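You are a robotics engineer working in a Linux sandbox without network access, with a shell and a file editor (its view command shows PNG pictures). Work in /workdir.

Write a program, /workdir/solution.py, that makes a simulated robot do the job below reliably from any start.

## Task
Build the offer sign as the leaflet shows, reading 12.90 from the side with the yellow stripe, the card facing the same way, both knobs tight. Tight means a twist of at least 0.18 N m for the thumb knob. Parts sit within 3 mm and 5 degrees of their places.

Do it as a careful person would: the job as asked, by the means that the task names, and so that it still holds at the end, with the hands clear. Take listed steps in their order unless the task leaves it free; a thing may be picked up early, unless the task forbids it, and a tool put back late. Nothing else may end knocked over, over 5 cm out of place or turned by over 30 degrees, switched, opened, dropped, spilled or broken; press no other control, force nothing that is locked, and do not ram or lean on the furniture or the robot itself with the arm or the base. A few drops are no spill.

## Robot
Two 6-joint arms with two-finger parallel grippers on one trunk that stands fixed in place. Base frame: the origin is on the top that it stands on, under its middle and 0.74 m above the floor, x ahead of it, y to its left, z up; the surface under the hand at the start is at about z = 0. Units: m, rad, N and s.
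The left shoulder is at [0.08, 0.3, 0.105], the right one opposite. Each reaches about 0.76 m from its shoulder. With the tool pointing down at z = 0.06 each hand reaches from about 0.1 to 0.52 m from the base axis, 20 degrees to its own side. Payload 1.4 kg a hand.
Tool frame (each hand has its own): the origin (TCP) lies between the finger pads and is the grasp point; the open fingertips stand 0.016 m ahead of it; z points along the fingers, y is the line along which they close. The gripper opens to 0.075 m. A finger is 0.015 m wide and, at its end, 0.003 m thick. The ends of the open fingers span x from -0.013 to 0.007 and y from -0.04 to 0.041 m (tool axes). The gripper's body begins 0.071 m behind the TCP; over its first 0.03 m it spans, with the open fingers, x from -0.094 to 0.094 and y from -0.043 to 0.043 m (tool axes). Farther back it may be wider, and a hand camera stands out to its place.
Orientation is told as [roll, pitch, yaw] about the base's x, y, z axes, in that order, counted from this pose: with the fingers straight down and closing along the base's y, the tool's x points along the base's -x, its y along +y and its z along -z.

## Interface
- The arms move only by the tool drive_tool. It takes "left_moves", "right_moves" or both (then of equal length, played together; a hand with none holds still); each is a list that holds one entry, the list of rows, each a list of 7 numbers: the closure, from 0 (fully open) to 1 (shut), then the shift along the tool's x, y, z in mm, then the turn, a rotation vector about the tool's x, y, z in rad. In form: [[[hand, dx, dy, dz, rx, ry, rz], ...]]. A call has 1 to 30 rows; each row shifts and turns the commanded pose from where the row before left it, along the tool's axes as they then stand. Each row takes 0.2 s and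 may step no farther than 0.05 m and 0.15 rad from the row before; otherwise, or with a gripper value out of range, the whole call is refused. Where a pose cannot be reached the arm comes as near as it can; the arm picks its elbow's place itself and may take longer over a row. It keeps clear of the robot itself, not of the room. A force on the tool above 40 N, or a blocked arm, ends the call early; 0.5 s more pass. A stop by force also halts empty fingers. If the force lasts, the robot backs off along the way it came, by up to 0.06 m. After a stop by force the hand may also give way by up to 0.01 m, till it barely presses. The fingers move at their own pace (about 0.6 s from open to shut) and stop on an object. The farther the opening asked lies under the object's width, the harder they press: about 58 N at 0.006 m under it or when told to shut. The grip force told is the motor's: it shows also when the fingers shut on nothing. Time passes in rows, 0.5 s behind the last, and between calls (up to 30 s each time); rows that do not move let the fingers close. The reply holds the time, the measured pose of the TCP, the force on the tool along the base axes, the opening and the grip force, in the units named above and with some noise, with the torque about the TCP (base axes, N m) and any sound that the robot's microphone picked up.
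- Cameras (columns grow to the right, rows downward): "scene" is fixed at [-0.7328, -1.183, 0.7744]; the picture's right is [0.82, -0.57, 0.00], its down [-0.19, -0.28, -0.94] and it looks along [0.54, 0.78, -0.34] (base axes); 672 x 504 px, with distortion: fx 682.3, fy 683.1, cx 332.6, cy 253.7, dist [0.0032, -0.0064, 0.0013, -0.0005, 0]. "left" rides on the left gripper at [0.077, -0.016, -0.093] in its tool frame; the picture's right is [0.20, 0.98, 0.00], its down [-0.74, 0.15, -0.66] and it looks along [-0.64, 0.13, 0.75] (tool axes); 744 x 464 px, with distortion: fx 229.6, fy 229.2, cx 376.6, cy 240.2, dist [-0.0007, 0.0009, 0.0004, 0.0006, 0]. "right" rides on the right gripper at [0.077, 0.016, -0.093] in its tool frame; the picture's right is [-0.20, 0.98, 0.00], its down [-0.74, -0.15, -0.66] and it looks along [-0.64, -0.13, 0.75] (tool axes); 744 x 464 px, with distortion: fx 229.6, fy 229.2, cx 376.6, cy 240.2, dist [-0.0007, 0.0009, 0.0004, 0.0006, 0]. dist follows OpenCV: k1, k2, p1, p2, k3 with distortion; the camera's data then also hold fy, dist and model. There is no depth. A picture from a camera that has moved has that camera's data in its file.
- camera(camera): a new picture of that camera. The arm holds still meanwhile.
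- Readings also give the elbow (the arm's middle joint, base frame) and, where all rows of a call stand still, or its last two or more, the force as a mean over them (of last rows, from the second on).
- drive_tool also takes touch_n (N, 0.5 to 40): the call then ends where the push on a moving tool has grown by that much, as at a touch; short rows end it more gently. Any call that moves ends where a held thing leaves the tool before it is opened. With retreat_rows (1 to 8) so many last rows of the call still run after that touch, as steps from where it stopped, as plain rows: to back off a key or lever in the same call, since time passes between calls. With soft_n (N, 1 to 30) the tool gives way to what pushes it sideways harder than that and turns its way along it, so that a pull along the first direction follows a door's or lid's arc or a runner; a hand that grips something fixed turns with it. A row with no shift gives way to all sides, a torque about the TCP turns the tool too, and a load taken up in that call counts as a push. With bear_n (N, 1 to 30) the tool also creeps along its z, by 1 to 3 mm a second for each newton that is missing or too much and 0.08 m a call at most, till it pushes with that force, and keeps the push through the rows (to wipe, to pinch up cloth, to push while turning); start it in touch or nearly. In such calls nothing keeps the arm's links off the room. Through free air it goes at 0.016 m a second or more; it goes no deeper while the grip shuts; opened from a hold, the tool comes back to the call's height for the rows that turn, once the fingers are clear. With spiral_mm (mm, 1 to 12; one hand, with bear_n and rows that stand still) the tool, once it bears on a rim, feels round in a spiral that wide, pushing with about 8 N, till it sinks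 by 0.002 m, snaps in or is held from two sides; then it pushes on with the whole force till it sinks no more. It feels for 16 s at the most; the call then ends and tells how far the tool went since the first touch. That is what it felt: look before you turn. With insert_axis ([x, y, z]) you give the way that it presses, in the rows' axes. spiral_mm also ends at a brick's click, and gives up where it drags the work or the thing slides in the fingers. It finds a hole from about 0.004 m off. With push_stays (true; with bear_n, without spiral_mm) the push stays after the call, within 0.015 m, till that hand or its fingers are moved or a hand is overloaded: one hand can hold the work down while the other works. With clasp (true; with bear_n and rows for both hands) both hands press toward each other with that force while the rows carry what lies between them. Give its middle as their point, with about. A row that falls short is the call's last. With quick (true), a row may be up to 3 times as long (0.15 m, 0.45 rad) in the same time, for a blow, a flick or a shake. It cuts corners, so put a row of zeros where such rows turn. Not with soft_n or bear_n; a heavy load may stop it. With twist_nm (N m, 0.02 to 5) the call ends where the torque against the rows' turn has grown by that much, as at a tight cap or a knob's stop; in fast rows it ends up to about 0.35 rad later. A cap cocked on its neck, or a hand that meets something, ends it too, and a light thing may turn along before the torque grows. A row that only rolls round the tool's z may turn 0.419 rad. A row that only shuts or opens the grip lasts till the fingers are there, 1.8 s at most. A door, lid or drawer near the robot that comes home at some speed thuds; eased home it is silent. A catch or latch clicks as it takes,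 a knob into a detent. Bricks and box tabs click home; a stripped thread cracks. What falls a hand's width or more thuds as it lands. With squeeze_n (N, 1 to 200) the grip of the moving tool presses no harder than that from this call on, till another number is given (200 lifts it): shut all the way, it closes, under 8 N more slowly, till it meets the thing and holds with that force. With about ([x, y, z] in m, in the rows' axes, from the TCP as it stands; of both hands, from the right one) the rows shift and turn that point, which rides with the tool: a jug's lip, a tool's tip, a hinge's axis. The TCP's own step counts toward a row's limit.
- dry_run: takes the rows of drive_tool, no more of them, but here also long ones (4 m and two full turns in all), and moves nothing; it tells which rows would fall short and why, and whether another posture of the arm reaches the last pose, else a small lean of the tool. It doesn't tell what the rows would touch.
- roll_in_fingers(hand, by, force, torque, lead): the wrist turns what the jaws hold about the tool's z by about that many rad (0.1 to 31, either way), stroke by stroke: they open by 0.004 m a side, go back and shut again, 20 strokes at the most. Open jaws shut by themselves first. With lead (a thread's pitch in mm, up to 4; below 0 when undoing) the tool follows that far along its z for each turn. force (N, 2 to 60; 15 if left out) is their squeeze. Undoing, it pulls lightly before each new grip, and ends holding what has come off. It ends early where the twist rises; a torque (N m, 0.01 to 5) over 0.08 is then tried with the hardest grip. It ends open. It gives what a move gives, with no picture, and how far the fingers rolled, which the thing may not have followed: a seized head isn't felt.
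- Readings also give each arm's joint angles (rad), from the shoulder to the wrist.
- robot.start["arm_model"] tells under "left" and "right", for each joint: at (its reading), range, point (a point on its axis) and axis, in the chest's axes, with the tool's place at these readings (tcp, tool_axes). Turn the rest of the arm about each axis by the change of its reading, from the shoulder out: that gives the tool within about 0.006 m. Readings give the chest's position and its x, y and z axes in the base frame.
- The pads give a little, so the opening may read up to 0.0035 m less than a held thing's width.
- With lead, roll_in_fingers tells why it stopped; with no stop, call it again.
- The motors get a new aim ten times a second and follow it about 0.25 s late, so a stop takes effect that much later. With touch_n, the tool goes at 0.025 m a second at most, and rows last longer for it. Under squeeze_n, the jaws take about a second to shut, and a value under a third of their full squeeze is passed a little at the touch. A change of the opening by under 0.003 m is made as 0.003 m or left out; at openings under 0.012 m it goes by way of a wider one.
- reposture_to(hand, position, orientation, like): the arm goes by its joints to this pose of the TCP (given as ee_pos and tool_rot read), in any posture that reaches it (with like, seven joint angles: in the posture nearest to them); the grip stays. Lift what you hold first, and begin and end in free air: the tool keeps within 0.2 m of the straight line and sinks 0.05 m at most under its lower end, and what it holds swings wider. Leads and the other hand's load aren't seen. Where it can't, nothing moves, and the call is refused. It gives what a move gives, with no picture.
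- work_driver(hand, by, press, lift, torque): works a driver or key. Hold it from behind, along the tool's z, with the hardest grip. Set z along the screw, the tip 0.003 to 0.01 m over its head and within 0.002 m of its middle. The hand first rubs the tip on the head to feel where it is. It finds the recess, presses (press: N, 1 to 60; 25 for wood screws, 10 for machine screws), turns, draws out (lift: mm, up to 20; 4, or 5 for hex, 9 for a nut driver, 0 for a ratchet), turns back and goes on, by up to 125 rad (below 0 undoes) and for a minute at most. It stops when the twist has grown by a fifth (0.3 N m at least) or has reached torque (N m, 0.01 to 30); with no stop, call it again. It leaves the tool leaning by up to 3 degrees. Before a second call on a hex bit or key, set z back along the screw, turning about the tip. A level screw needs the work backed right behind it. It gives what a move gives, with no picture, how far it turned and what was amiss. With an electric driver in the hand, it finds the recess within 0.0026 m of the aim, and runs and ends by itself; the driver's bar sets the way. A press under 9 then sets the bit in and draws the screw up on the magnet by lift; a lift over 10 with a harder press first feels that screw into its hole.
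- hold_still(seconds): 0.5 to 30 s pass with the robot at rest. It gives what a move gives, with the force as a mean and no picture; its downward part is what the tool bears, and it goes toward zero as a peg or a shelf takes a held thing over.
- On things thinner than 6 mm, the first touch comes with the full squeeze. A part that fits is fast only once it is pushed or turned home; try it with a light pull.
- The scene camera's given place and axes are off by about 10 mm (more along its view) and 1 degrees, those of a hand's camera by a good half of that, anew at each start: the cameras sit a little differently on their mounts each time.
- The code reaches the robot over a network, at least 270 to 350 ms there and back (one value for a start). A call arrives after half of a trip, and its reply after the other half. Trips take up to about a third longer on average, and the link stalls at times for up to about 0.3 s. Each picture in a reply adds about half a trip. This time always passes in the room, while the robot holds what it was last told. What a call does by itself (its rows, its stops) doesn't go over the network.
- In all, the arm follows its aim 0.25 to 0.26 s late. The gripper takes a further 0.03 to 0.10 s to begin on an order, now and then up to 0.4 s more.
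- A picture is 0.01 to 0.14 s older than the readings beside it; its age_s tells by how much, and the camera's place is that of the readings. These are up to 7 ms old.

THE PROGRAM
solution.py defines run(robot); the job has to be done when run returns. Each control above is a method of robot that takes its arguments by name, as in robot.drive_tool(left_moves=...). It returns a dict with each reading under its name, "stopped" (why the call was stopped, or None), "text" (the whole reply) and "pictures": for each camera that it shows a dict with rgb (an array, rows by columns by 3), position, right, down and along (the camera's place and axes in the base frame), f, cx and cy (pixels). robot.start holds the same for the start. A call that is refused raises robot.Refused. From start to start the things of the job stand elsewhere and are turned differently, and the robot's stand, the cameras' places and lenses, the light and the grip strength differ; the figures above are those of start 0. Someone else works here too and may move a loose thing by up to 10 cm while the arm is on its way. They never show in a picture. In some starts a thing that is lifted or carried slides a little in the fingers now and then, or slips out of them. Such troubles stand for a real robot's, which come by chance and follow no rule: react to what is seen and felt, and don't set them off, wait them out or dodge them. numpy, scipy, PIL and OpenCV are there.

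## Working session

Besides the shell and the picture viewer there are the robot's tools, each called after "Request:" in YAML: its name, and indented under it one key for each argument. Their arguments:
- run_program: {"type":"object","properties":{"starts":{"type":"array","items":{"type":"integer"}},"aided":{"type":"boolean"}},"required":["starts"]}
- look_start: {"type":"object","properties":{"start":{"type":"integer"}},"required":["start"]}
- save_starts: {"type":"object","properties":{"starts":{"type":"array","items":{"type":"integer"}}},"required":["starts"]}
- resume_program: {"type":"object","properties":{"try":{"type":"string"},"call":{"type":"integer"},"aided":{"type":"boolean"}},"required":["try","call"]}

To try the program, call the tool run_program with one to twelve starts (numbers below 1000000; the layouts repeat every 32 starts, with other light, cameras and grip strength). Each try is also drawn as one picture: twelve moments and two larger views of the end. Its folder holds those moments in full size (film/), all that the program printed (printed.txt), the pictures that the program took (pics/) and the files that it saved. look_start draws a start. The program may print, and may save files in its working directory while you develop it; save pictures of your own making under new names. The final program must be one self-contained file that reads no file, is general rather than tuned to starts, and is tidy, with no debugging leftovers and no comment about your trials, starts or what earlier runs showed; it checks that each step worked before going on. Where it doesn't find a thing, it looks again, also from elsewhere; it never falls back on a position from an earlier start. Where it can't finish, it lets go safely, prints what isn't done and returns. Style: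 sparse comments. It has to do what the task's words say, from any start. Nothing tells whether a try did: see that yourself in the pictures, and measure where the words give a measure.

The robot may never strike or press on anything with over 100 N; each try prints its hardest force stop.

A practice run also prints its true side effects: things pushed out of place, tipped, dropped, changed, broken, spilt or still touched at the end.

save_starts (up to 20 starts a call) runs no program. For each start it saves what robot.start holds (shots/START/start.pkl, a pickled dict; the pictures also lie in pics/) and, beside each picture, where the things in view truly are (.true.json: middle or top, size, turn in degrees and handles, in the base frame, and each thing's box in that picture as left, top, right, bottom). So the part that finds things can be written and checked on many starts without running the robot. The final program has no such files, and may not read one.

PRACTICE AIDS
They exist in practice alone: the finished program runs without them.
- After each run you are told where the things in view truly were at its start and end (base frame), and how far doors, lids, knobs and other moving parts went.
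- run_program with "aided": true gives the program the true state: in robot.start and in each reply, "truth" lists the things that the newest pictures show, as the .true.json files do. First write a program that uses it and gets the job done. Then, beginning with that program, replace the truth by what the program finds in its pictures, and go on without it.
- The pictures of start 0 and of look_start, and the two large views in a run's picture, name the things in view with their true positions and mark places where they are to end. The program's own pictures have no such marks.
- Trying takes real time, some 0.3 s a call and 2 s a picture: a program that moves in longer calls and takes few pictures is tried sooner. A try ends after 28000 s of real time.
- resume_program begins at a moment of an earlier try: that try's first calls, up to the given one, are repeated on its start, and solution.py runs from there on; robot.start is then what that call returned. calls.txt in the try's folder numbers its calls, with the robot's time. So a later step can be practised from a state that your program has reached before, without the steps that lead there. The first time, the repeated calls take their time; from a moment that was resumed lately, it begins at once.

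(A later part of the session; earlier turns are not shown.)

```bash
cd /workdir && export OMP_NUM_THREADS=1 && cat > dev/w7.py <<'E'
from w4 import *
j=job_for(L['4'],Builder);t=j.rails[2];ims=[]
for k in range(4):
    fetch=[np.isfinite(j.hold_costs(a,t,lifted(t.T))).sum() for a in j.arms];print(fetch,j.in_reach_later(t))
    c,a,ps,pu=j.best_stroke(t);d=pos(ps[3])-pos(ps[1])
    ims.append(topview(j,[(a,a.solve(ps[1]))])[50:850,100:1200])
    for e in (t,*pu): e.T=shifted(e.T,.9*d)
cv2.imwrite('view/a.png',cv2.resize(np.vstack([np.hstack(ims[:2]),np.hstack(ims[2:])]),None,fx=.6,fy=.6,interpolation=cv2.INTER_AREA))
E
python dev/w7.py
```

```text
[np.int64(0), np.int64(0)] False
[np.int64(0), np.int64(0)] False
[np.int64(2), np.int64(0)] False
[np.int64(393), np.int64(0)] TrueTraceback (most recent call last):
  File "/workdir/dev/w7.py", line 5, in <module>
    c,a,ps,pu=j.best_stroke(t);d=pos(ps[3])-pos(ps[1])
    ^^^^^^^^^
TypeError: cannot unpack non-iterable NoneType object
```

View /workdir/view/a.png

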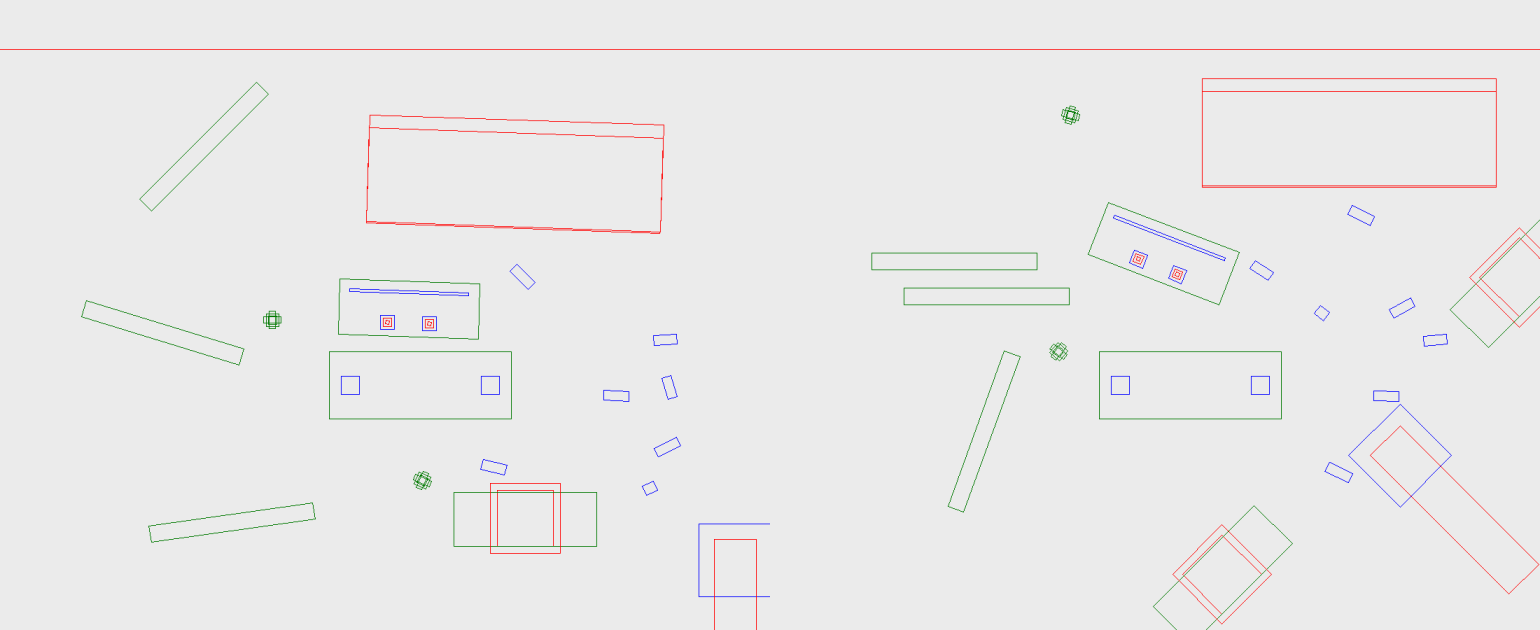

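```bash
cd /workdir && export OMP_NUM_THREADS=1 && python - <<'E'
import sys;sys.path.insert(0,'tools')
from ed import *
rep('q_',"+ abs(offset) + abs(veer) + len(pushed) - 15 * length)","+ 3 * norm(spot - arm.home) - 2 * abs(offset) + abs(veer) + len(pushed) - 15 * length)")
E
timeout 570 python dev/plans.py 2 4 6 7 | cut -c1-100; python tools/build.py dev/common.py dev/r_all.py; python -c "import ast;ast.parse(open('solution.py').read())"; python -m pyflakes solution.py 2>&1 | head
```

```text
  early top rail l6.8 w24 t30 (-33,0)
2 11s P:l0.2 w12 t-37 (0,-2) | P:l0.2 w12 t-14 (0,14) | TR:l2.6 w24 t-37 (-88,0) d35 | .:l0.3 w17 t0
  early top rail RAKE l c0.7 p55 len110 push0
  early top rail RAKE l c0.6 p27 len110 push0
  early top rail RAKE l c2.8 p22 len49 push2
4 12s P:l0.2 w12 t-37 (0,-2) | P:l0.2 w12 t-14 (0,14) | TR:l2.1 w24 t-37 (-76,0) d35 | .:l0.1 w17 t-
  early knob RAKE l c2.3 p45 len110 push0
6 16s P:l0.4 w12 t-37 (0,-2) | P:l0.4 w12 t-37 (0,-2) | TR:l1.7 w24 t30 (98,0) d10 | .:l1.3 w14 t0 (
  early top rail RAKE l c-0.2 p22 len109 push0
7 12s P:l0.2 w12 t-37 (0,-2) | P:l0.2 w12 t-14 (0,14) | TR:l2.1 w24 t-37 (77,0) d35 | .:l0.4 w14 t-2
python3.13: No module named pyflakes
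```

```bash
cd /workdir && ls runs | tail -5 && tail -5 solution.py && grep -c "only_nearer" solution.py
```

```text
023_start19
023_start20
023_start30
024_start1
024_start12
    except Exception as e: print('clear',repr(e));say(traceback.format_exc())
    import resource
    print('cpu',round(time.process_time()-t0),'calls',robot.n,'rss',resource.getrusage(0).ru_maxrss//1024)
def run(robot):
    robot=Rec(robot);job=JOB[0]=Builder(robot);drive_steps(job,robot)
4
```

Request:
run_program:
  starts: [4,6,7,1,10,14,15,17]
  aided: true

```text
start 4: the program ran to its end; ended at 2629 s after 1157 calls; force stops 0; side effects: none; picture: runs/025_start4/film.png
truly, at the start (base frame, m): tile rail middle [0.054, 0.719, 0.007], turned -82.0 degrees; card rail middle [0.325, 0.818, 0.01], turned -107.0 degrees; top rail middle [0.591, 0.759, 0.006], turned -45.0 degrees; sign post middle [0.34, 0.497, 0.091], turned -92.0 degrees; sign post middle [0.338, 0.437, 0.091], turned -92.0 degrees; offer card middle [0.383, 0.466, 0.043], turned -92.0 degrees; figure one tile middle [0.247, 0.094, 0.025], turned -163.0 degrees; figure two tile middle [0.133, 0.345, 0.025], turned 77.0 degrees; figure nine tile middle [0.162, 0.097, 0.025], turned 116.0 degrees; figure zero tile middle [0.405, 0.304, 0.025], turned -135.0 degrees; thumb knob middle [0.114, 0.447, 0.01], turned 158.0 degrees; thumb knob middle [0.343, 0.661, 0.01], turned 90.0 degrees; back stop middle [0.38, -0.325, 0.048], turned -90.0 degrees; back stop middle [0.42, -0.325, 0.048], turned -90.0 degrees; back stop middle [0.46, -0.325, 0.048], turned -90.0 degrees; slotted plate holder middle [0.42, -0.26, 0.008], turned -90.0 degrees
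truly, at the end (base frame, m): tile rail middle [0.25, 0.45, 0.047], turned -90.0 degrees; card rail middle [0.25, 0.45, 0.104], turned -90.0 degrees; top rail middle [0.25, 0.45, 0.168], turned 90.0 degrees; sign post middle [0.25, 0.35, 0.099], turned -90.0 degrees; offer card middle [0.25, 0.45, 0.136], turned -90.0 degrees; figure two tile middle [0.25, 0.479, 0.073], turned -90.0 degrees; figure nine tile middle [0.25, 0.426, 0.073], turned -90.0 degrees; figure zero tile middle [0.25, 0.39, 0.073], turned -90.0 degrees; thumb knob middle [-0.059, 0.381, 0.014], turned 39.0 degrees; sign base middle [0.25, 0.45, 0.018], turned -90.0 degrees; post holder middle [0.359, 0.466, 0.012], turned -92.0 degrees; lane divider middle [0.27, -0.293, 0.026], turned -91.0 degrees; back stop middle [0.38, -0.325, 0.048], turned -90.0 degrees; back stop middle [0.42, -0.325, 0.048], turned -90.0 degrees; lane divider middle [0.27, -0.246, 0.026], turned -89.0 degrees; back stop middle [0.46, -0.325, 0.048], turned -90.0 degrees
BAD []
ODD 1065 ['heard: thud']
FAILED in the knobs Failure('the knob is nowhere to be seen')
cpu 150 calls 1157 rss 345

start 6: the program ran to its end; ended at 2461 s after 1133 calls; force stops 0; side effects: ps knob0 on the floor; picture: runs/025_start6/film.png
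truly, at the start (base frame, m): tile rail middle [0.445, 0.396, 0.007], turned 115.0 degrees; card rail middle [0.579, 0.257, 0.01], turned -135.0 degrees; top rail middle [0.647, 0.254, 0.006], turned -135.0 degrees; sign post middle [0.463, 0.066, 0.091], turned -156.0 degrees; sign post middle [0.408, 0.042, 0.091], turned -156.0 degrees; offer card middle [0.453, 0.013, 0.043], turned -156.0 degrees; figure one tile middle [0.327, -0.047, 0.025], turned -168.0 degrees; figure two tile middle [0.147, -0.151, 0.025], turned 74.0 degrees; decimal point tile middle [0.223, -0.065, 0.025], turned 7.0 degrees; figure nine tile middle [0.282, -0.203, 0.025], turned -162.0 degrees; figure zero tile middle [0.045, 0.079, 0.025], turned 19.0 degrees; thumb knob middle [0.677, -0.011, 0.01], turned 120.0 degrees; thumb knob middle [0.45, 0.24, 0.01], turned 6.0 degrees; sign base middle [0.283, 0.141, 0.018], turned -135.0 degrees; offer sign leaflet middle [0.392, -0.289, 0.133], turned -135.0 degrees; post holder middle [0.443, 0.035, 0.012], turned -156.0 degrees
truly, at the end (base frame, m): tile rail middle [0.283, 0.141, 0.047], turned 45.0 degrees; card rail middle [0.283, 0.141, 0.104], turned -135.0 degrees; top rail middle [0.283, 0.142, 0.168], turned -135.0 degrees; sign post middle [0.354, 0.212, 0.099], turned -135.0 degrees; sign post middle [0.212, 0.071, 0.099], turned -135.0 degrees; offer card middle [0.283, 0.141, 0.136], turned -135.0 degrees; figure one tile middle [0.328, 0.187, 0.073], turned -135.0 degrees; figure two tile middle [0.305, 0.163, 0.073], turned -134.0 degrees; decimal point tile middle [0.286, 0.145, 0.073], turned -134.0 degrees; figure nine tile middle [0.268, 0.126, 0.073], turned -134.0 degrees; figure zero tile middle [0.241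, 0.099, 0.073], turned -135.0 degrees; thumb knob middle [0.132, 0.467, -0.73], turned -8.0 degrees; offer sign leaflet middle [0.392, -0.289, 0.133], turned -135.0 degrees; peach price fence middle [-0.039, -0.477, 0.026], turned -135.0 degrees; aloe price fence middle [-0.067, -0.449, 0.026], turned -135.0 degrees; violet price fence middle [-0.095, -0.421, 0.026], turned -135.0 degrees
BAD []
ODD 182 ["right hand out of reach, approached as far as the arm can: row 6 (row 6: the arm can't take that pose from this posture; short by 0.014 m and 0.07 rad)"]
ODD 1042 ['heard: thud']
ODD 1043 ['heard: thud, thud']
FAILED in the knobs Failure('the knob is nowhere to be seen')
cpu 176 calls 1133 rss 407

start 7: the program ran to its end; ended at 2318 s after 1027 calls; force stops 0; side effects: none; picture: runs/025_start7/film.png
truly, at the start (base frame, m): tile rail middle [0.102, 0.722, 0.007], turned 80.0 degrees; card rail middle [0.283, 0.787, 0.01], turned 52.0 degrees; top rail middle [0.506, 0.64, 0.006], turned 124.0 degrees; sign post middle [0.355, 0.431, 0.091], turned -89.0 degrees; sign post middle [0.356, 0.371, 0.091], turned -89.0 degrees; offer card middle [0.399, 0.402, 0.043], turned -89.0 degrees; figure one tile middle [0.416, 0.129, 0.025], turned 126.0 degrees; figure two tile middle [0.404, 0.227, 0.025], turned 44.0 degrees; decimal point tile middle [0.48, 0.279, 0.025], turned 118.0 degrees; figure nine tile middle [0.321, 0.242, 0.025], turned 45.0 degrees; figure zero tile middle [0.132, 0.491, 0.025], turned 92.0 degrees; thumb knob middle [0.328, 0.654, 0.01], turned 166.0 degrees; thumb knob middle [0.279, 0.646, 0.01], turned -11.0 degrees; back stop middle [0.38, -0.325, 0.048], turned -90.0 degrees; back stop middle [0.42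, -0.325, 0.048], turned -90.0 degrees; back stop middle [0.46, -0.325, 0.048], turned -90.0 degrees
truly, at the end (base frame, m): tile rail middle [0.25, 0.45, 0.047], turned 90.0 degrees; card rail middle [0.25, 0.45, 0.104], turned 90.0 degrees; top rail middle [0.251, 0.45, 0.168], turned -90.0 degrees; sign post middle [0.25, 0.55, 0.099], turned -3.0 degrees; sign post middle [0.25, 0.35, 0.099], turned -90.0 degrees; offer card middle [0.25, 0.45, 0.136], turned -90.0 degrees; figure one tile middle [0.25, 0.513, 0.073], turned -90.0 degrees; figure two tile middle [0.25, 0.48, 0.073], turned -91.0 degrees; decimal point tile middle [0.25, 0.454, 0.073], turned -91.0 degrees; figure nine tile middle [0.25, 0.427, 0.073], turned -91.0 degrees; figure zero tile middle [0.249, 0.39, 0.073], turned -90.0 degrees; thumb knob middle [0.25, 0.55, 0.184], turned 140.0 degrees; sign base middle [0.25, 0.45, 0.018], turned -90.0 degrees; back stop middle [0.38, -0.325, 0.048], turned -90.0 degrees; lane divider middle [0.27, -0.293, 0.026], turned -91.0 degrees; post holder middle [0.375, 0.401, 0.012], turned -89.0 degrees
BAD []
ODD 962 ['heard: thud']
ODD 990 ["left hand out of reach, approached as far as the arm can: row 2 (row 2: the arm would meet the robot's body; short by 0.003 m and 0.0 rad)"]
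ODD 993 ["left hand out of reach, approached as far as the arm can: row 1 (row 1: the arm would meet the robot's body; short by 0.003 m and 0.017 rad)"]
ODD 996 ["left hand out of reach, approached as far as the arm can: row 1 (row 1: the arm would meet the robot's body; short by 0.031 m and 0.017 rad)"]
ODD 998 ["left hand out of reach, approached as far as the arm can: row 1 (row 1: the arm would meet the robot's body; short by 0.031 m and 0.017 rad)"]
ODD 1000 ["left hand out of reach, approached as far as the arm can: row 1 (row 1: the arm would meet the robot's body; short by 0.032 m and 0.017 rad)"]
FAILED in the knobs OutOfReach('the knob is out of reach')
cpu 128 calls 1027 rss 341

start 1: the program ran to its end; ended at 2493 s after 1140 calls; force stops 0; side effects: none; picture: runs/025_start1/film.png
truly, at the start (base frame, m): tile rail middle [0.493, 0.174, 0.007], turned 86.0 degrees; card rail middle [0.317, 0.245, 0.01], turned -54.0 degrees; top rail middle [0.435, 0.208, 0.006], turned -86.0 degrees; sign post middle [0.425, -0.038, 0.091], turned -87.0 degrees; sign post middle [0.429, -0.098, 0.091], turned -87.0 degrees; offer card middle [0.471, -0.066, 0.043], turned -87.0 degrees; figure one tile middle [0.267, -0.393, 0.025], turned -148.0 degrees; figure two tile middle [0.353, -0.216, 0.025], turned -6.0 degrees; decimal point tile middle [0.239, -0.23, 0.025], turned -120.0 degrees; figure nine tile middle [0.425, -0.326, 0.025], turned -134.0 degrees; figure zero tile middle [0.395, -0.381, 0.025], turned 13.0 degrees; thumb knob middle [0.154, 0.312, 0.01], turned -22.0 degrees; thumb knob middle [0.083, 0.077, 0.01], turned 121.0 degrees; figure three tile middle [0.315, -0.4, 0.025], turned -86.0 degrees; figure six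 tile middle [0.235, -0.33, 0.025], turned -92.0 degrees; offer sign leaflet middle [0.618, -0.289, 0.133], turned -88.0 degrees
truly, at the end (base frame, m): tile rail middle [0.25, -0.05, 0.047], turned 90.0 degrees; card rail middle [0.25, -0.05, 0.104], turned -90.0 degrees; top rail middle [0.25, -0.051, 0.168], turned -90.0 degrees; sign post middle [0.25, -0.15, 0.099], turned -90.0 degrees; offer card middle [0.25, -0.05, 0.136], turned -90.0 degrees; figure one tile middle [0.25, 0.014, 0.073], turned -90.0 degrees; figure two tile middle [0.25, -0.019, 0.073], turned -90.0 degrees; decimal point tile middle [0.25, -0.045, 0.073], turned -90.0 degrees; figure nine tile middle [0.25, -0.072, 0.073], turned -90.0 degrees; figure zero tile middle [0.249, -0.109, 0.073], turned -90.0 degrees; thumb knob middle [-0.044, -0.121, 0.01], turned -51.0 degrees; figure three tile middle [0.315, -0.4, 0.025], turned -86.0 degrees; figure six tile middle [0.235, -0.33, 0.025], turned -92.0 degrees; lane divider middle [0.27, -0.699, 0.026], turned -92.0 degrees; lane divider middle [0.27, -0.746, 0.026], turned -89.0 degrees; violet price fence middle [0.38, -0.715, 0.026], turned -90.0 degrees
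BAD []
ODD 245 ["right hand out of reach, approached as far as the arm can: row 11 (row 11: the arm can't take that pose from this posture; short by 0.013 m and 0.105 rad)"]
REFUSED drive_tool row 1 steps farther than a row can; nothing moved
ODD 1017 ['heard: thud']
FAILED in the knobs Failure('the knob is nowhere to be seen')
cpu 146 calls 1139 rss 370

start 10: the program ran to its end; ended at 1958 s after 902 calls; force stops 0; side effects: ps knob1 on the floor; picture: runs/025_start10/film.png
truly, at the start (base frame, m): tile rail middle [0.536, 0.098, 0.007], turned 72.0 degrees; card rail middle [0.42, 0.257, 0.01], turned 84.0 degrees; top rail middle [0.221, 0.139, 0.006], turned -25.0 degrees; sign post middle [0.345, -0.052, 0.091], turned -86.0 degrees; sign post middle [0.349, -0.112, 0.091], turned -86.0 degrees; offer card middle [0.391, -0.079, 0.043], turned -86.0 degrees; figure one tile middle [0.277, -0.35, 0.025], turned 127.0 degrees; figure two tile middle [0.362, -0.332, 0.025], turned -91.0 degrees; decimal point tile middle [0.432, -0.364, 0.025], turned -5.0 degrees; figure nine tile middle [0.359, -0.437, 0.025], turned -145.0 degrees; figure zero tile middle [0.149, -0.51, 0.025], turned -53.0 degrees; thumb knob middle [0.549, -0.146, 0.01], turned -78.0 degrees; thumb knob middle [0.351, 0.234, 0.01], turned 161.0 degrees; sign base middle [0.25, -0.15, 0.018], turned -90.0 degrees; figure six tile middle [0.235, -0.43, 0.025], turned -92.0 degrees; post holder middle [0.367, -0.081, 0.012], turned -86.0 degrees
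truly, at the end (base frame, m): tile rail middle [0.25, -0.15, 0.047], turned 90.0 degrees; card rail middle [0.25, -0.15, 0.104], turned 90.0 degrees; top rail middle [0.25, -0.15, 0.168], turned -90.0 degrees; sign post middle [0.25, -0.05, 0.099], turned 0.0 degrees; sign post middle [0.25, -0.25, 0.099], turned -90.0 degrees; offer card middle [0.25, -0.151, 0.136], turned -90.0 degrees; figure one tile middle [0.251, -0.087, 0.073], turned -90.0 degrees; figure two tile middle [0.251, -0.12, 0.073], turned -90.0 degrees; decimal point tile middle [0.25, -0.146, 0.073], turned -90.0 degrees; figure nine tile middle [0.25, -0.173, 0.073], turned -90.0 degrees; figure zero tile middle [0.25, -0.21, 0.073], turned -90.0 degrees; thumb knob middle [0.549, -0.146, 0.01], turned -78.0 degrees; figure six tile middle [0.235, -0.43, 0.025], turned -92.0 degrees; figure three tile middle [0.315, -0.5, 0.025], turned -86.0 degrees
BAD []
ODD 652 ['heard: thud']
ODD 809 ['heard: thud']
FAILED in the knobs Failure('the knob is nowhere to be seen')
cpu 137 calls 902 rss 325

start 14: the program ran to its end; ended at 1652 s after 754 calls; force stops 0; side effects: none; picture: runs/025_start14/film.png
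truly, at the start (base frame, m): tile rail middle [0.289, 0.394, 0.007], turned -82.0 degrees; card rail middle [0.388, 0.358, 0.01], turned -86.0 degrees; top rail middle [0.486, 0.209, 0.006], turned -79.0 degrees; sign post middle [0.336, 0.073, 0.091], turned -90.0 degrees; sign post middle [0.337, 0.013, 0.091], turned -90.0 degrees; offer card middle [0.38, 0.044, 0.043], turned -90.0 degrees; figure one tile middle [0.426, -0.306, 0.025], turned 6.0 degrees; figure two tile middle [0.408, -0.15, 0.025], turned -24.0 degrees; decimal point tile middle [0.275, -0.201, 0.025], turned 10.0 degrees; figure nine tile middle [0.429, -0.052, 0.025], turned 55.0 degrees; figure zero tile middle [0.256, -0.344, 0.025], turned -92.0 degrees; thumb knob middle [0.187, 0.351, 0.01], turned 96.0 degrees; thumb knob middle [0.074, 0.113, 0.01], turned 42.0 degrees; figure three tile middle [0.315, -0.3, 0.025], turned -86.0 degrees; figure six tile middle [0.235, -0.23, 0.025], turned -92.0 degrees; offer sign leaflet middle [0.58, -0.203, 0.133], turned -95.0 degrees
truly, at the end (base frame, m): tile rail middle [0.25, 0.05, 0.047], turned -90.0 degrees; card rail middle [0.388, 0.358, 0.01], turned -86.0 degrees; top rail middle [0.486, 0.209, 0.006], turned -79.0 degrees; sign post middle [0.25, 0.15, 0.099], turned -90.0 degrees; sign post middle [0.25, -0.05, 0.099], turned -90.0 degrees; offer card middle [0.38, 0.044, 0.043], turned -90.0 degrees; figure one tile middle [0.072, 0.557, 0.025], turned -20.0 degrees; figure two tile middle [0.25, 0.041, 0.073], turned -90.0 degrees; decimal point tile middle [0.25, 0.015, 0.073], turned -90.0 degrees; figure nine tile middle [0.25, -0.012, 0.073], turned -90.0 degrees; figure zero tile middle [0.256, -0.344, 0.025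], turned -92.0 degrees; lane divider middle [0.27, -0.599, 0.026], turned -92.0 degrees; lane divider middle [0.27, -0.646, 0.026], turned -89.0 degrees; lane divider middle [0.27, -0.693, 0.026], turned -91.0 degrees; violet price fence middle [0.38, -0.615, 0.026], turned -90.0 degrees; figure three tile middle [0.315, -0.3, 0.025], turned -86.0 degrees
BAD []
FAILED in the price Failure('the tile 1 could not be fitted')
cpu 114 calls 754 rss 347

start 15: the program ran to its end; ended at 2316 s after 1101 calls; force stops 0; side effects: ps card is still touched; picture: runs/025_start15/film.png
truly, at the start (base frame, m): tile rail middle [0.094, 0.492, 0.007], turned -13.0 degrees; card rail middle [0.281, 0.364, 0.01], turned -4.0 degrees; top rail middle [0.513, 0.29, 0.006], turned -86.0 degrees; sign post middle [0.392, 0.196, 0.091], turned -92.0 degrees; sign post middle [0.39, 0.136, 0.091], turned -92.0 degrees; offer card middle [0.435, 0.164, 0.043], turned -92.0 degrees; figure one tile middle [0.309, -0.076, 0.025], turned 98.0 degrees; figure two tile middle [0.407, 0.03, 0.025], turned -26.0 degrees; decimal point tile middle [0.065, -0.077, 0.025], turned -9.0 degrees; figure nine tile middle [0.204, -0.196, 0.025], turned -80.0 degrees; figure zero tile middle [0.359, -0.06, 0.025], turned -87.0 degrees; thumb knob middle [0.391, 0.568, 0.01], turned -5.0 degrees; thumb knob middle [0.286, 0.421, 0.01], turned -66.0 degrees; figure three tile middle [0.315, -0.2, 0.025], turned -86.0 degrees; post holder middle [0.411, 0.165, 0.012], turned -92.0 degrees; sign base middle [0.25, 0.15, 0.018], turned -90.0 degrees
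truly, at the end (base frame, m): tile rail middle [0.251, 0.149, 0.048], turned -90.0 degrees; card rail middle [0.251, 0.147, 0.105], turned -90.0 degrees; top rail middle [0.513, 0.29, 0.006], turned -86.0 degrees; sign post middle [0.252, 0.248, 0.1], turned -90.0 degrees; sign post middle [0.25, 0.047, 0.099], turned 180.0 degrees; offer card middle [0.251, 0.139, 0.142], turned -91.0 degrees; figure one tile middle [0.251, 0.212, 0.074], turned -90.0 degrees; figure two tile middle [0.251, 0.178, 0.074], turned -90.0 degrees; decimal point tile middle [0.251, 0.151, 0.074], turned -90.0 degrees; figure nine tile middle [0.251, 0.124, 0.074], turned -90.0 degrees; figure zero tile middle [0.251, 0.087, 0.074], turned -90.0 degrees; thumb knob middle [0.391, 0.568, 0.01], turned -5.0 degrees; thumb knob middle [0.286, 0.421, 0.01], turned -66.0 degrees; sign base middle [0.25, 0.15, 0.018], turned -90.0 degrees; post holder middle [0.41, 0.165, 0.012], turned -92.0 degrees; figure six tile middle [0.235, -0.13, 0.025], turned -92.0 degrees
ODD 122 ["right hand out of reach, approached as far as the arm can: row 4 (row 4: the arm would meet the robot's body; short by 0.008 m and 0.035 rad)"]
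BAD []
ODD 272 ["right hand out of reach, approached as far as the arm can: row 16 (row 16: the arm would meet the robot's body; short by 0.004 m and 0.0 rad)"]
ODD 275 ["right hand out of reach, approached as far as the arm can: row 1 (row 1: the arm would meet the robot's body; short by 0.025 m and 0.017 rad)"]
ODD 277 ["right hand out of reach, approached as far as the arm can: row 1 (row 1: the arm would meet the robot's body; short by 0.027 m and 0.017 rad)"]
ODD 279 ["right hand out of reach, approached as far as the arm can: row 1 (row 1: the arm would meet the robot's body; short by 0.027 m and 0.017 rad)"]
FAILED in the card Failure('there is no place to set the card down')
clear Failure('there is no place to set the card down')
cpu 146 calls 1101 rss 374

start 17: the program ran to its end; ended at 2240 s after 1047 calls; force stops 0; side effects: none; picture: runs/025_start17/film.png
truly, at the start (base frame, m): tile rail middle [0.317, 0.201, 0.007], turned -94.0 degrees; card rail middle [0.15, 0.16, 0.01], turned 84.0 degrees; top rail middle [0.493, 0.136, 0.006], turned 100.0 degrees; sign post middle [0.382, -0.115, 0.091], turned -77.0 degrees; sign post middle [0.395, -0.174, 0.091], turned -77.0 degrees; offer card middle [0.431, -0.135, 0.043], turned -77.0 degrees; figure one tile middle [0.035, -0.512, 0.025], turned 4.0 degrees; figure two tile middle [0.181, -0.381, 0.025], turned -23.0 degrees; decimal point tile middle [0.5, -0.329, 0.025], turned -5.0 degrees; figure nine tile middle [0.103, -0.116, 0.025], turned 137.0 degrees; figure zero tile middle [0.365, -0.41, 0.025], turned 75.0 degrees; thumb knob middle [0.39, 0.244, 0.01], turned 20.0 degrees; thumb knob middle [0.524, -0.06, 0.01], turned 94.0 degrees; post holder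 middle [0.408, -0.14, 0.012], turned -77.0 degrees; offer sign leaflet middle [0.632, -0.327, 0.133], turned -90.0 degrees; figure six tile middle [0.235, -0.43, 0.025], turned -92.0 degrees
truly, at the end (base frame, m): tile rail middle [0.25, -0.15, 0.047], turned -90.0 degrees; card rail middle [0.25, -0.15, 0.104], turned 90.0 degrees; top rail middle [0.249, -0.149, 0.168], turned 90.0 degrees; sign post middle [0.25, -0.05, 0.099], turned 0.0 degrees; sign post middle [0.25, -0.25, 0.099], turned -90.0 degrees; offer card middle [0.25, -0.15, 0.136], turned -90.0 degrees; figure one tile middle [0.25, -0.085, 0.073], turned -90.0 degrees; figure two tile middle [0.25, -0.118, 0.073], turned -90.0 degrees; decimal point tile middle [0.25, -0.144, 0.073], turned -90.0 degrees; figure nine tile middle [0.25, -0.171, 0.073], turned -90.0 degrees; figure zero tile middle [0.25, -0.208, 0.073], turned -90.0 degrees; thumb knob middle [0.524, -0.06, 0.01], turned 94.0 degrees; figure six tile middle [0.235, -0.43, 0.025], turned -92.0 degrees; figure three tile middle [0.315, -0.5, 0.025], turned -86.0 degrees
ach, approached as far as the arm can: row 1 (row 1: the arm would meet the robot's body; short by 0.026 m and 0.017 rad)"]
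ODD 822 ["left hand out of reach, approached as far as the arm can: row 1 (row 1: the arm would meet the robot's body; short by 0.027 m and 0.035 rad)"]
ODD 824 ["left hand out of reach, approached as far as the arm can: row 1 (row 1: the arm would meet the robot's body; short by 0.026 m and 0.035 rad)"]
ODD 856 ["left hand out of reach, approached as far as the arm can: row 4 (row 4: the arm would meet the robot's body; short by 0.004 m and 0.0 rad)"]
ODD 859 ["left hand out of reach, approached as far as the arm can: row 1 (row 1: the arm would meet the robot's body; short by 0.029 m and 0.017 rad)"]
ODD 861 ["left hand out of reach, approached as far as the arm can: row 1 (row 1: the arm would meet the robot's body; short by 0.029 m and 0.035 rad)"]
ODD 863 ["left hand out of reach, approached as far as the arm can: row 1 (row 1: the arm would meet the robot's body; short by 0.029 m and 0.035 rad)"]
ODD 904 ["left hand out of reach, approached as far as the arm can: row 6 (row 6: the arm would meet the robot's body; short by 0.004 m and 0.017 rad)"]
ODD 907 ["left hand out of reach, approached as far as the arm can: row 5 (row 5: the arm would meet the robot's body; short by 0.004 m and 0.0 rad)"]
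ODD 910 ["left hand out of reach, approached as far as the arm can: row 1 (row 1: the arm would meet the robot's body; short by 0.03 m and 0.035 rad)"]
ODD 912 ["left hand out of reach, approached as far as the arm can: row 1 (row 1: the arm would meet the robot's body; short by 0.032 m and 0.035 rad)"]
ODD 914 ["left hand out of reach, approached as far as the arm can: row 1 (row 1: the arm would meet the robot's body; short by 0.033 m and 0.052 rad)"]
ODD 943 ["left hand out of reach, approached as far as the arm can: row 3 (row 3: the arm would meet the robot's body; short by 0.003 m and 0.0 rad)"]
ODD 946 ["left hand out of reach, approached as far as the arm can: row 1 (row 1: the arm would meet the robot's body; short by 0.03 m and 0.017 rad)"]
ODD 948 ["left hand out of reach, approached as far as the arm can: row 1 (row 1: the arm would meet the robot's body; short by 0.029 m and 0.017 rad)"]
ODD 950 ["left hand out of reach, approached as far as the arm can: row 1 (row 1: the arm would meet the robot's body; short by 0.029 m and 0.035 rad)"]
FAILED in the knobs Failure('the knob is nowhere to be seen')
cpu 166 calls 1047 rss 343
```

```bash
cd /workdir && for s in 4 6 1; do echo "#### $s"; sed -n '/===== the knobs/,$p' runs/025_start$s/log.txt | cut -c1-170 | head -34; done
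```

```text
#### 4
===== the knobs call 822 cpu 115 clock 1800.2
 822 plan [0.3602 1.     1.     0.    ] knob bel [-211.6, 93.2, 9.8] tilt [-3.1, 0.9] yaw -174.6 err [-0.6, 0.2, -0.2] 5.4 t0
 829 check [ 0.5897 -1.      0.5897] knob bel [-211.6, 93.2, 9.8] tilt [-3.2, 0.9] yaw -174.6 err [-0.6, 0.2, -0.2] 5.4 t0
 831 check [0.5 1.  0.5] knob bel [-211.6, 93.2, 9.8] tilt [-3.2, 0.9] yaw -174.6 err [-0.6, 0.2, -0.2] 5.4 t0
 833 at 0.549 knob bel [-211.6, 93.2, 9.8] tilt [-3.2, 0.9] yaw -174.6 err [-0.6, 0.2, -0.2] 5.4 t0
 837 gap 0.0268
 839 lifted 0.6512 knob bel [-213.3, 94.3, 29.0] tilt [-38.6, 20.9] yaw -174.7 err [-3.3, 1.3, -1.0] 5.3 t1
 841 watch 1.5168
 846 both [0.7619 0.6667] knob bel [-98.1, -0.5, 225.3] tilt [13.1, 3.9] yaw -151.1 err [-4.1, -0.5, -1.7] 5.9 t2
 849 both [0.8571 0.6341] knob bel [-100.9, 1.4, 200.2] tilt [-6.9, -5.1] yaw -150.1 err [-3.9, -0.6, -1.8] 4.9 t1
 853 both [0.9545 0.8333] knob bel [-101.9, -0.1, 199.2] tilt [132.9, 7.1] yaw -149.4 err [-5.9, -0.1, -2.8] 5.6 t1
 861 both [0.6957 0.619 ] knob bel [-97.1, 0.2, 203.2] tilt [2.0, -6.3] yaw -149.7 err [-2.1, 0.2, -1.8] 5.3 t6
 868 both [0.7619 0.6429] knob bel [-99.5, -0.4, 202.2] tilt [0.8, -4.9] yaw -149.5 err [-1.5, -0.4, -0.8] 5.5 t6
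 869 down 0.000 0.0035 knob bel [-101.2, -0.3, 192.5] tilt [19.7, -12.2] yaw -149.5 err [-1.2, -0.3, -1.5] 5.5 t5
 870  wiggled 0.0033 knob bel [-101.2, -0.2, 192.3] tilt [15.0, -2.3] yaw -149.5 err [-1.2, -1.2, -1.7] 5.5 t5
 871  wiggled -0.0001 knob bel [-102.0, -1.0, 188.9] tilt [11.9, 3.7] yaw -149.4 err [-1.0, -1.0, -2.1] 5.6 t6
 875 both [0.7778 0.46  ] knob bel [-100.0, -1.3, 188.0] tilt [4.7, 1.1] yaw -150.0 err [0.0, -1.3, -2.0] 5.0 t0
 875 stroke left [-4.2    -6.5    -0.3894] knob bel [-100.0, -1.3, 188.0] tilt [4.7, 1.1] yaw -150.0 err [0.0, -1.3, -2.0] 5.0 t0
 881 check [ 0.4051 -1.    ] knob bel [-100.0, -1.3, 188.0] tilt [-0.0, 0.0] yaw -150.5 err [0.0, -1.3, -2.0] 4.5 t0
 883 check [ 0.4416 -1.    ] knob bel [-100.0, -1.3, 188.1] tilt [-0.0, 0.0] yaw -150.5 err [0.0, -1.3, -1.9] 4.5 t0
 890 idle 0.08
 892 turn 0.0 0.5735 knob bel [-101.4, -1.1, 189.0] tilt [-2.3, -2.5] yaw -150.5 err [-1.4, -1.1, -1.0] 4.5 t0
 899 turn 0.4 0.5143 knob bel [-101.4, -1.1, 189.1] tilt [-2.2, -2.7] yaw -150.5 err [-1.4, -1.1, -0.9] -44.5 t0
 904 turn 0.7 0.5507 knob bel [-100.4, -0.2, 189.0] tilt [-2.6, -3.4] yaw -150.5 err [-0.4, -0.2, -0.0] -2.5 t0
 909 turn 1.1 0.6176 knob bel [-101.1, -0.6, 188.7] tilt [-7.1, -4.5] yaw -150.5 err [-1.1, -0.6, -0.3] 38.5 t0
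 916 turn 1.5 0.5217 knob bel [-101.1, -0.6, 188.8] tilt [-7.1, -4.6] yaw -150.5 err [-1.1, -0.6, -0.2] -10.5 t0
 921 turn 1.8 0.6143 knob bel [-99.8, 0.7, 188.5] tilt [-10.1, -4.3] yaw -150.5 err [0.2, 0.7, 0.5] 29.5 t0
 927 turn 2.2 0.6232 knob bel [-98.9, 0.8, 188.5] tilt [-9.8, -4.9] yaw -150.4 err [1.1, 0.8, 0.5] -19.4 t0
 934 turn 2.6 0.6471 knob bel [-98.4, 1.2, 188.3] tilt [-10.2, -4.8] yaw -150.4 err [1.6, 1.2, 1.3] 21.6 t0
 941 turn 2.9 0.6029 knob bel [-98.2, 2.1, 188.4] tilt [-10.9, -4.8] yaw -150.4 err [1.8, 2.1, 1.4] -28.4 t0
 948 turn 3.3 0.5588 knob bel [-97.8, 2.0, 188.1] tilt [-10.2, -4.8] yaw -150.4 err [2.2, 2.0, 1.1] 12.6 t0
 955 turn 3.7 0.5942 knob bel [-97.9, 2.2, 187.9] tilt [-10.2, -4.6] yaw -150.4 err [2.1, 2.2, 1.9] -36.4 t0
 962 turn 4.0 0.6 knob bel [-97.8, 2.4, 187.7] tilt [-10.5, -4.5] yaw -150.4 err [2.2, 2.4, 1.7] 3.6 t0
 965 twist 0.02
#### 6
===== the knobs call 958 cpu 143 clock 2057.2
 958 plan [0.811 1.    1.    0.   ] knob bel [-193.3, 294.2, 10.3] tilt [-0.8, -0.9] yaw -105.0 err [-0.9, -0.0, -1.7] 9.0 t43
 966 check [ 0.3571 -1.      0.3571] knob bel [-193.3, 294.2, 10.3] tilt [-0.8, -0.9] yaw -105.0 err [-0.9, -0.0, -1.7] 9.0 t43
 968 check [0.3409 0.9434 0.3409] knob bel [-193.3, 294.2, 10.3] tilt [-0.8, -0.9] yaw -105.0 err [-0.9, -0.0, -1.7] 9.0 t43
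 968 trouble: the knob is not where it was None knob bel [-193.3, 294.2, 10.3] tilt [-0.8, -0.9] yaw -105.0 err [-0.9, -0.0, -1.7] 9.0 t43
 985 guess 0.2
 985 hit knob [0.627 0.069 0.01 ] 0.5379
 985 found None knob bel [-193.3, 294.4, 10.0] tilt [0.1, 0.0] yaw -61.7 err [-0.9, 0.3, -2.0] -37.7 t43
 985 plan [0.8203 1.     1.     0.    ] knob bel [-193.3, 294.4, 10.0] tilt [0.1, 0.0] yaw -61.7 err [-0.9, 0.3, -2.0] -37.7 t43
 989 check [ 0.5238 -1.      0.5238] knob bel [-193.3, 294.4, 10.0] tilt [0.1, 0.0] yaw -61.7 err [-0.9, 0.3, -2.0] -37.7 t43
 991 check [0.2273 0.9714 0.2273] knob bel [-193.3, 294.4, 10.0] tilt [0.1, 0.0] yaw -61.7 err [-0.9, 0.3, -2.0] -37.7 t43
 993 at 0.3721 knob bel [-193.3, 294.4, 10.0] tilt [0.1, 0.0] yaw -61.7 err [-0.9, 0.3, -2.0] -37.7 t43
 997 gap 0.0271
 999 lifted 0.6744 knob bel [-192.2, 292.0, 24.9] tilt [110.3, -565.7] yaw -58.8 err [-0.6, -0.0, -0.1] -36.8 t41
 999 trouble: out of the left arm's reach None knob bel [-192.2, 292.0, 24.9] tilt [110.3, -565.7] yaw -58.8 err [-0.6, -0.0, -0.1] -36.8 t41
1001 both [0.     0.8372] knob bel [-191.7, 292.1, 24.7] tilt [95.8, -573.7] yaw -58.9 err [-0.1, 0.0, -0.3] -36.9 t41
1004 over 0.8182 knob bel [-131.1, 128.2, 56.8] tilt [-3.4, -0.1] yaw -34.1 err [1.2, 0.3, 0.8] 42.9 t6
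1009 check [0.641 1.    0.525 0.641] knob bel [-130.0, 132.2, 10.0] tilt [-0.0, 0.1] yaw -33.8 err [0.8, 1.4, 0.0] 43.2 t0
1009 plan [0.3328 1.     1.     0.    ] knob bel [-130.0, 132.2, 10.0] tilt [-0.0, 0.1] yaw -33.8 err [0.8, 1.4, 0.0] 43.2 t0
1012 check [0.6   1.    0.625 0.6  ] knob bel [-130.2, 132.1, 10.1] tilt [-0.1, 0.2] yaw -35.0 err [0.6, 1.3, 0.1] 42.0 t0
1014 check [0.5854 1.     0.55   0.5854] knob bel [-130.1, 132.1, 10.1] tilt [-0.1, 0.3] yaw -36.4 err [0.8, 1.2, 0.1] 40.6 t0
1016 at 0.549 knob bel [-130.0, 132.1, 10.1] tilt [-0.1, 0.3] yaw -36.4 err [0.8, 1.2, 0.1] 40.6 t0
1020 gap 0.0264
1022 lifted 0.6341 knob bel [-132.2, 133.8, 36.4] tilt [88.9, -65.6] yaw -36.3 err [-0.7, 2.2, -1.6] 40.7 t0
1024 watch 2.6784
1029 both [0.7727 0.8049] knob bel [-100.8, 3.7, 202.0] tilt [26.6, -55.8] yaw -60.7 err [-3.2, 5.1, -4.0] 41.3 t6
1032 both [0.3333 0.7692] knob bel [-101.2, 2.0, 198.4] tilt [0.5, 3.4] yaw -60.0 err [-2.9, 4.1, -3.6] 41.0 t9
1040 both [0.6786 0.7143] knob bel [-100.7, 0.2, 201.5] tilt [1.3, 0.6] yaw -59.9 err [-2.5, 3.8, -3.5] 41.1 t9
1041 down 0.000 0.0027 knob bel [-99.5, 0.2, 191.7] tilt [5.2, -11.4] yaw -60.0 err [-1.9, 4.5, -3.3] 42.0 t8
1045 both [0.2222 0.1961] knob bel [-100.0, 0.0, 189.0] tilt [0.0, 0.0] yaw -60.0
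1045 trouble: the knob is not where it was None knob bel [-100.0, 0.0, 189.0] tilt [0.0, 0.0] yaw -60.0
1045 trouble: the knob is not where it was None knob bel [-100.0, 0.0, 189.0] tilt [0.0, 0.0] yaw -60.0
1068 guess 0.2849
1085 guess 0.2858
#### 1
===== the knobs call 694 cpu 100 clock 1460.4
 694 plan [0.2087 1.     1.     0.    ] knob bel [-363.4, -96.6, 9.9] tilt [1.1, -0.3] yaw -18.7 err [-1.4, -0.6, -0.1] 3.3 t0
 700 check [0.7391 0.7391] knob bel [-363.4, -96.6, 9.9] tilt [1.1, -0.3] yaw -18.9 err [-1.4, -0.6, -0.1] 3.1 t0
 702 check [0.8077 0.8077] knob bel [-363.5, -96.6, 9.9] tilt [1.1, -0.2] yaw -18.5 err [-1.5, -0.6, -0.1] 3.5 t0
 704 at 0.78 knob bel [-363.4, -96.6, 9.9] tilt [1.0, -0.2] yaw -16.7 err [-1.4, -0.6, -0.1] 5.3 t0
 708 gap 0.0262
 710 lifted 0.8333 knob bel [-365.6, -94.8, 39.3] tilt [19.2, -9.8] yaw -16.3 err [-0.6, 0.2, 1.3] 5.7 t1
 712 watch 2.6293
 716 both [0.6452 0.8276] knob bel [-102.6, -0.9, 223.6] tilt [18.3, -11.4] yaw -0.0 err [1.4, 1.1, 1.6] 5.0 t1
 719 both [0.5938 0.8214] knob bel [-102.9, 2.6, 202.5] tilt [-5.6, 9.7] yaw 0.6 err [-0.9, 1.6, 1.5] 5.6 t1
 727 both [0.6364 0.7241] knob bel [-98.5, -0.6, 201.7] tilt [6.3, 0.5] yaw 0.0 err [0.5, 0.4, 0.7] 5.0 t1
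 731 both [0.6471 0.7931] knob bel [-100.0, -0.3, 201.8] tilt [9.0, -1.3] yaw 0.1 err [1.0, 0.7, 0.8] 5.1 t1
 732 down 0.000 0.0059 knob bel [-97.4, -1.4, 194.9] tilt [-20.1, -9.9] yaw -0.4 err [1.6, 0.6, 0.9] 5.6 t3
 733  wiggled 0.0059 knob bel [-97.6, -0.3, 194.9] tilt [-15.7, 3.9] yaw -0.2 err [1.4, 0.7, 0.9] 4.8 t2
 734  wiggled 0.0061 knob bel [-97.9, 0.1, 195.1] tilt [-16.5, 6.6] yaw 0.0 err [0.1, 1.1, 1.1] 5.0 t2
 735  wiggled 0.0057 knob bel [-96.6, -0.7, 194.7] tilt [-19.6, -1.9] yaw -0.3 err [0.4, 1.3, 0.7] 4.7 t3
 735 trouble: the knob does not go in None knob bel [-96.6, -0.7, 194.7] tilt [-19.6, -1.9] yaw -0.3 err [0.4, 1.3, 0.7] 4.7 t3
 738 both [0.6061 0.7931] knob bel [-96.3, -0.9, 200.3] tilt [-28.1, -0.3] yaw -0.1 err [0.7, 1.1, 1.3] 5.9 t3
 741 watch 2.8627
 745 both [0.6875 0.8214] knob bel [-99.3, -3.7, 228.8] tilt [-5.2, 8.0] yaw 0.1 err [0.7, 1.3, 1.8] 5.1 t2
 748 both [0.6053 0.8571] knob bel [-99.2, -2.5, 201.9] tilt [-12.5, 10.0] yaw -0.3 err [0.8, 0.5, 0.9] 5.7 t1
 756 both [0.5405 0.7931] knob bel [-100.4, 1.5, 200.7] tilt [1.1, 4.6] yaw 0.1 err [1.6, 0.5, 1.7] 6.1 t1
 763 both [0.5526 0.8276] knob bel [-100.3, 0.3, 201.4] tilt [-15.4, 0.9] yaw 0.4 err [0.7, 1.3, 1.4] 6.4 t1
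 764 down 0.000 0.0018 knob bel [-98.3, 0.4, 190.8] tilt [-9.2, 5.7] yaw -0.1 err [1.7, 0.4, 0.8] 5.9 t0
 768 both [0.68   0.8077] knob bel [-100.4, 0.2, 190.4] tilt [-5.4, 4.9] yaw 0.0 err [-0.4, 0.2, 0.4] 6.0 t0
 768 stroke left [-6.1    -8.4    -0.5646] knob bel [-100.4, 0.2, 190.4] tilt [-5.4, 4.9] yaw 0.0 err [-0.4, 0.2, 0.4] 6.0 t0
 774 check [0.5405] knob bel [-100.4, 0.2, 190.4] tilt [-0.1, 0.0] yaw 100.4 err [-0.4, 0.2, 0.4] 16.4 t0
 776 check [0.5714] knob bel [-100.1, 0.1, 190.5] tilt [-1.1, -0.3] yaw 100.4 err [-0.1, 0.1, 0.5] 16.4 t0
 783 idle 0.05
 785 turn 0.0 0.6667 knob bel [-99.8, -0.0, 190.8] tilt [-3.1, 3.7] yaw 100.4 err [0.2, -0.0, 0.8] 16.4 t0
 790 turn 0.4 0.6944 knob bel [-99.6, -0.6, 190.6] tilt [-3.9, 6.4] yaw 100.4 err [0.4, -0.6, 0.6] -32.6 t0
 795 turn 0.7 0.7042 knob bel [-99.5, -1.0, 190.3] tilt [-4.6, 8.6] yaw 100.4 err [0.5, -1.0, 1.3] 8.4 t0
 801 turn 1.1 0.6944 knob bel [-99.5, -1.4, 190.0] tilt [-5.5, 10.4] yaw 100.5 err [0.5, -1.4, 1.0] -40.5 t0
 806 turn 1.5 0.7361 knob bel [-99.1, -1.3, 190.0] tilt [-6.5, 12.0] yaw 100.5 err [0.9, -1.3, 1.0] -0.5 t0
```

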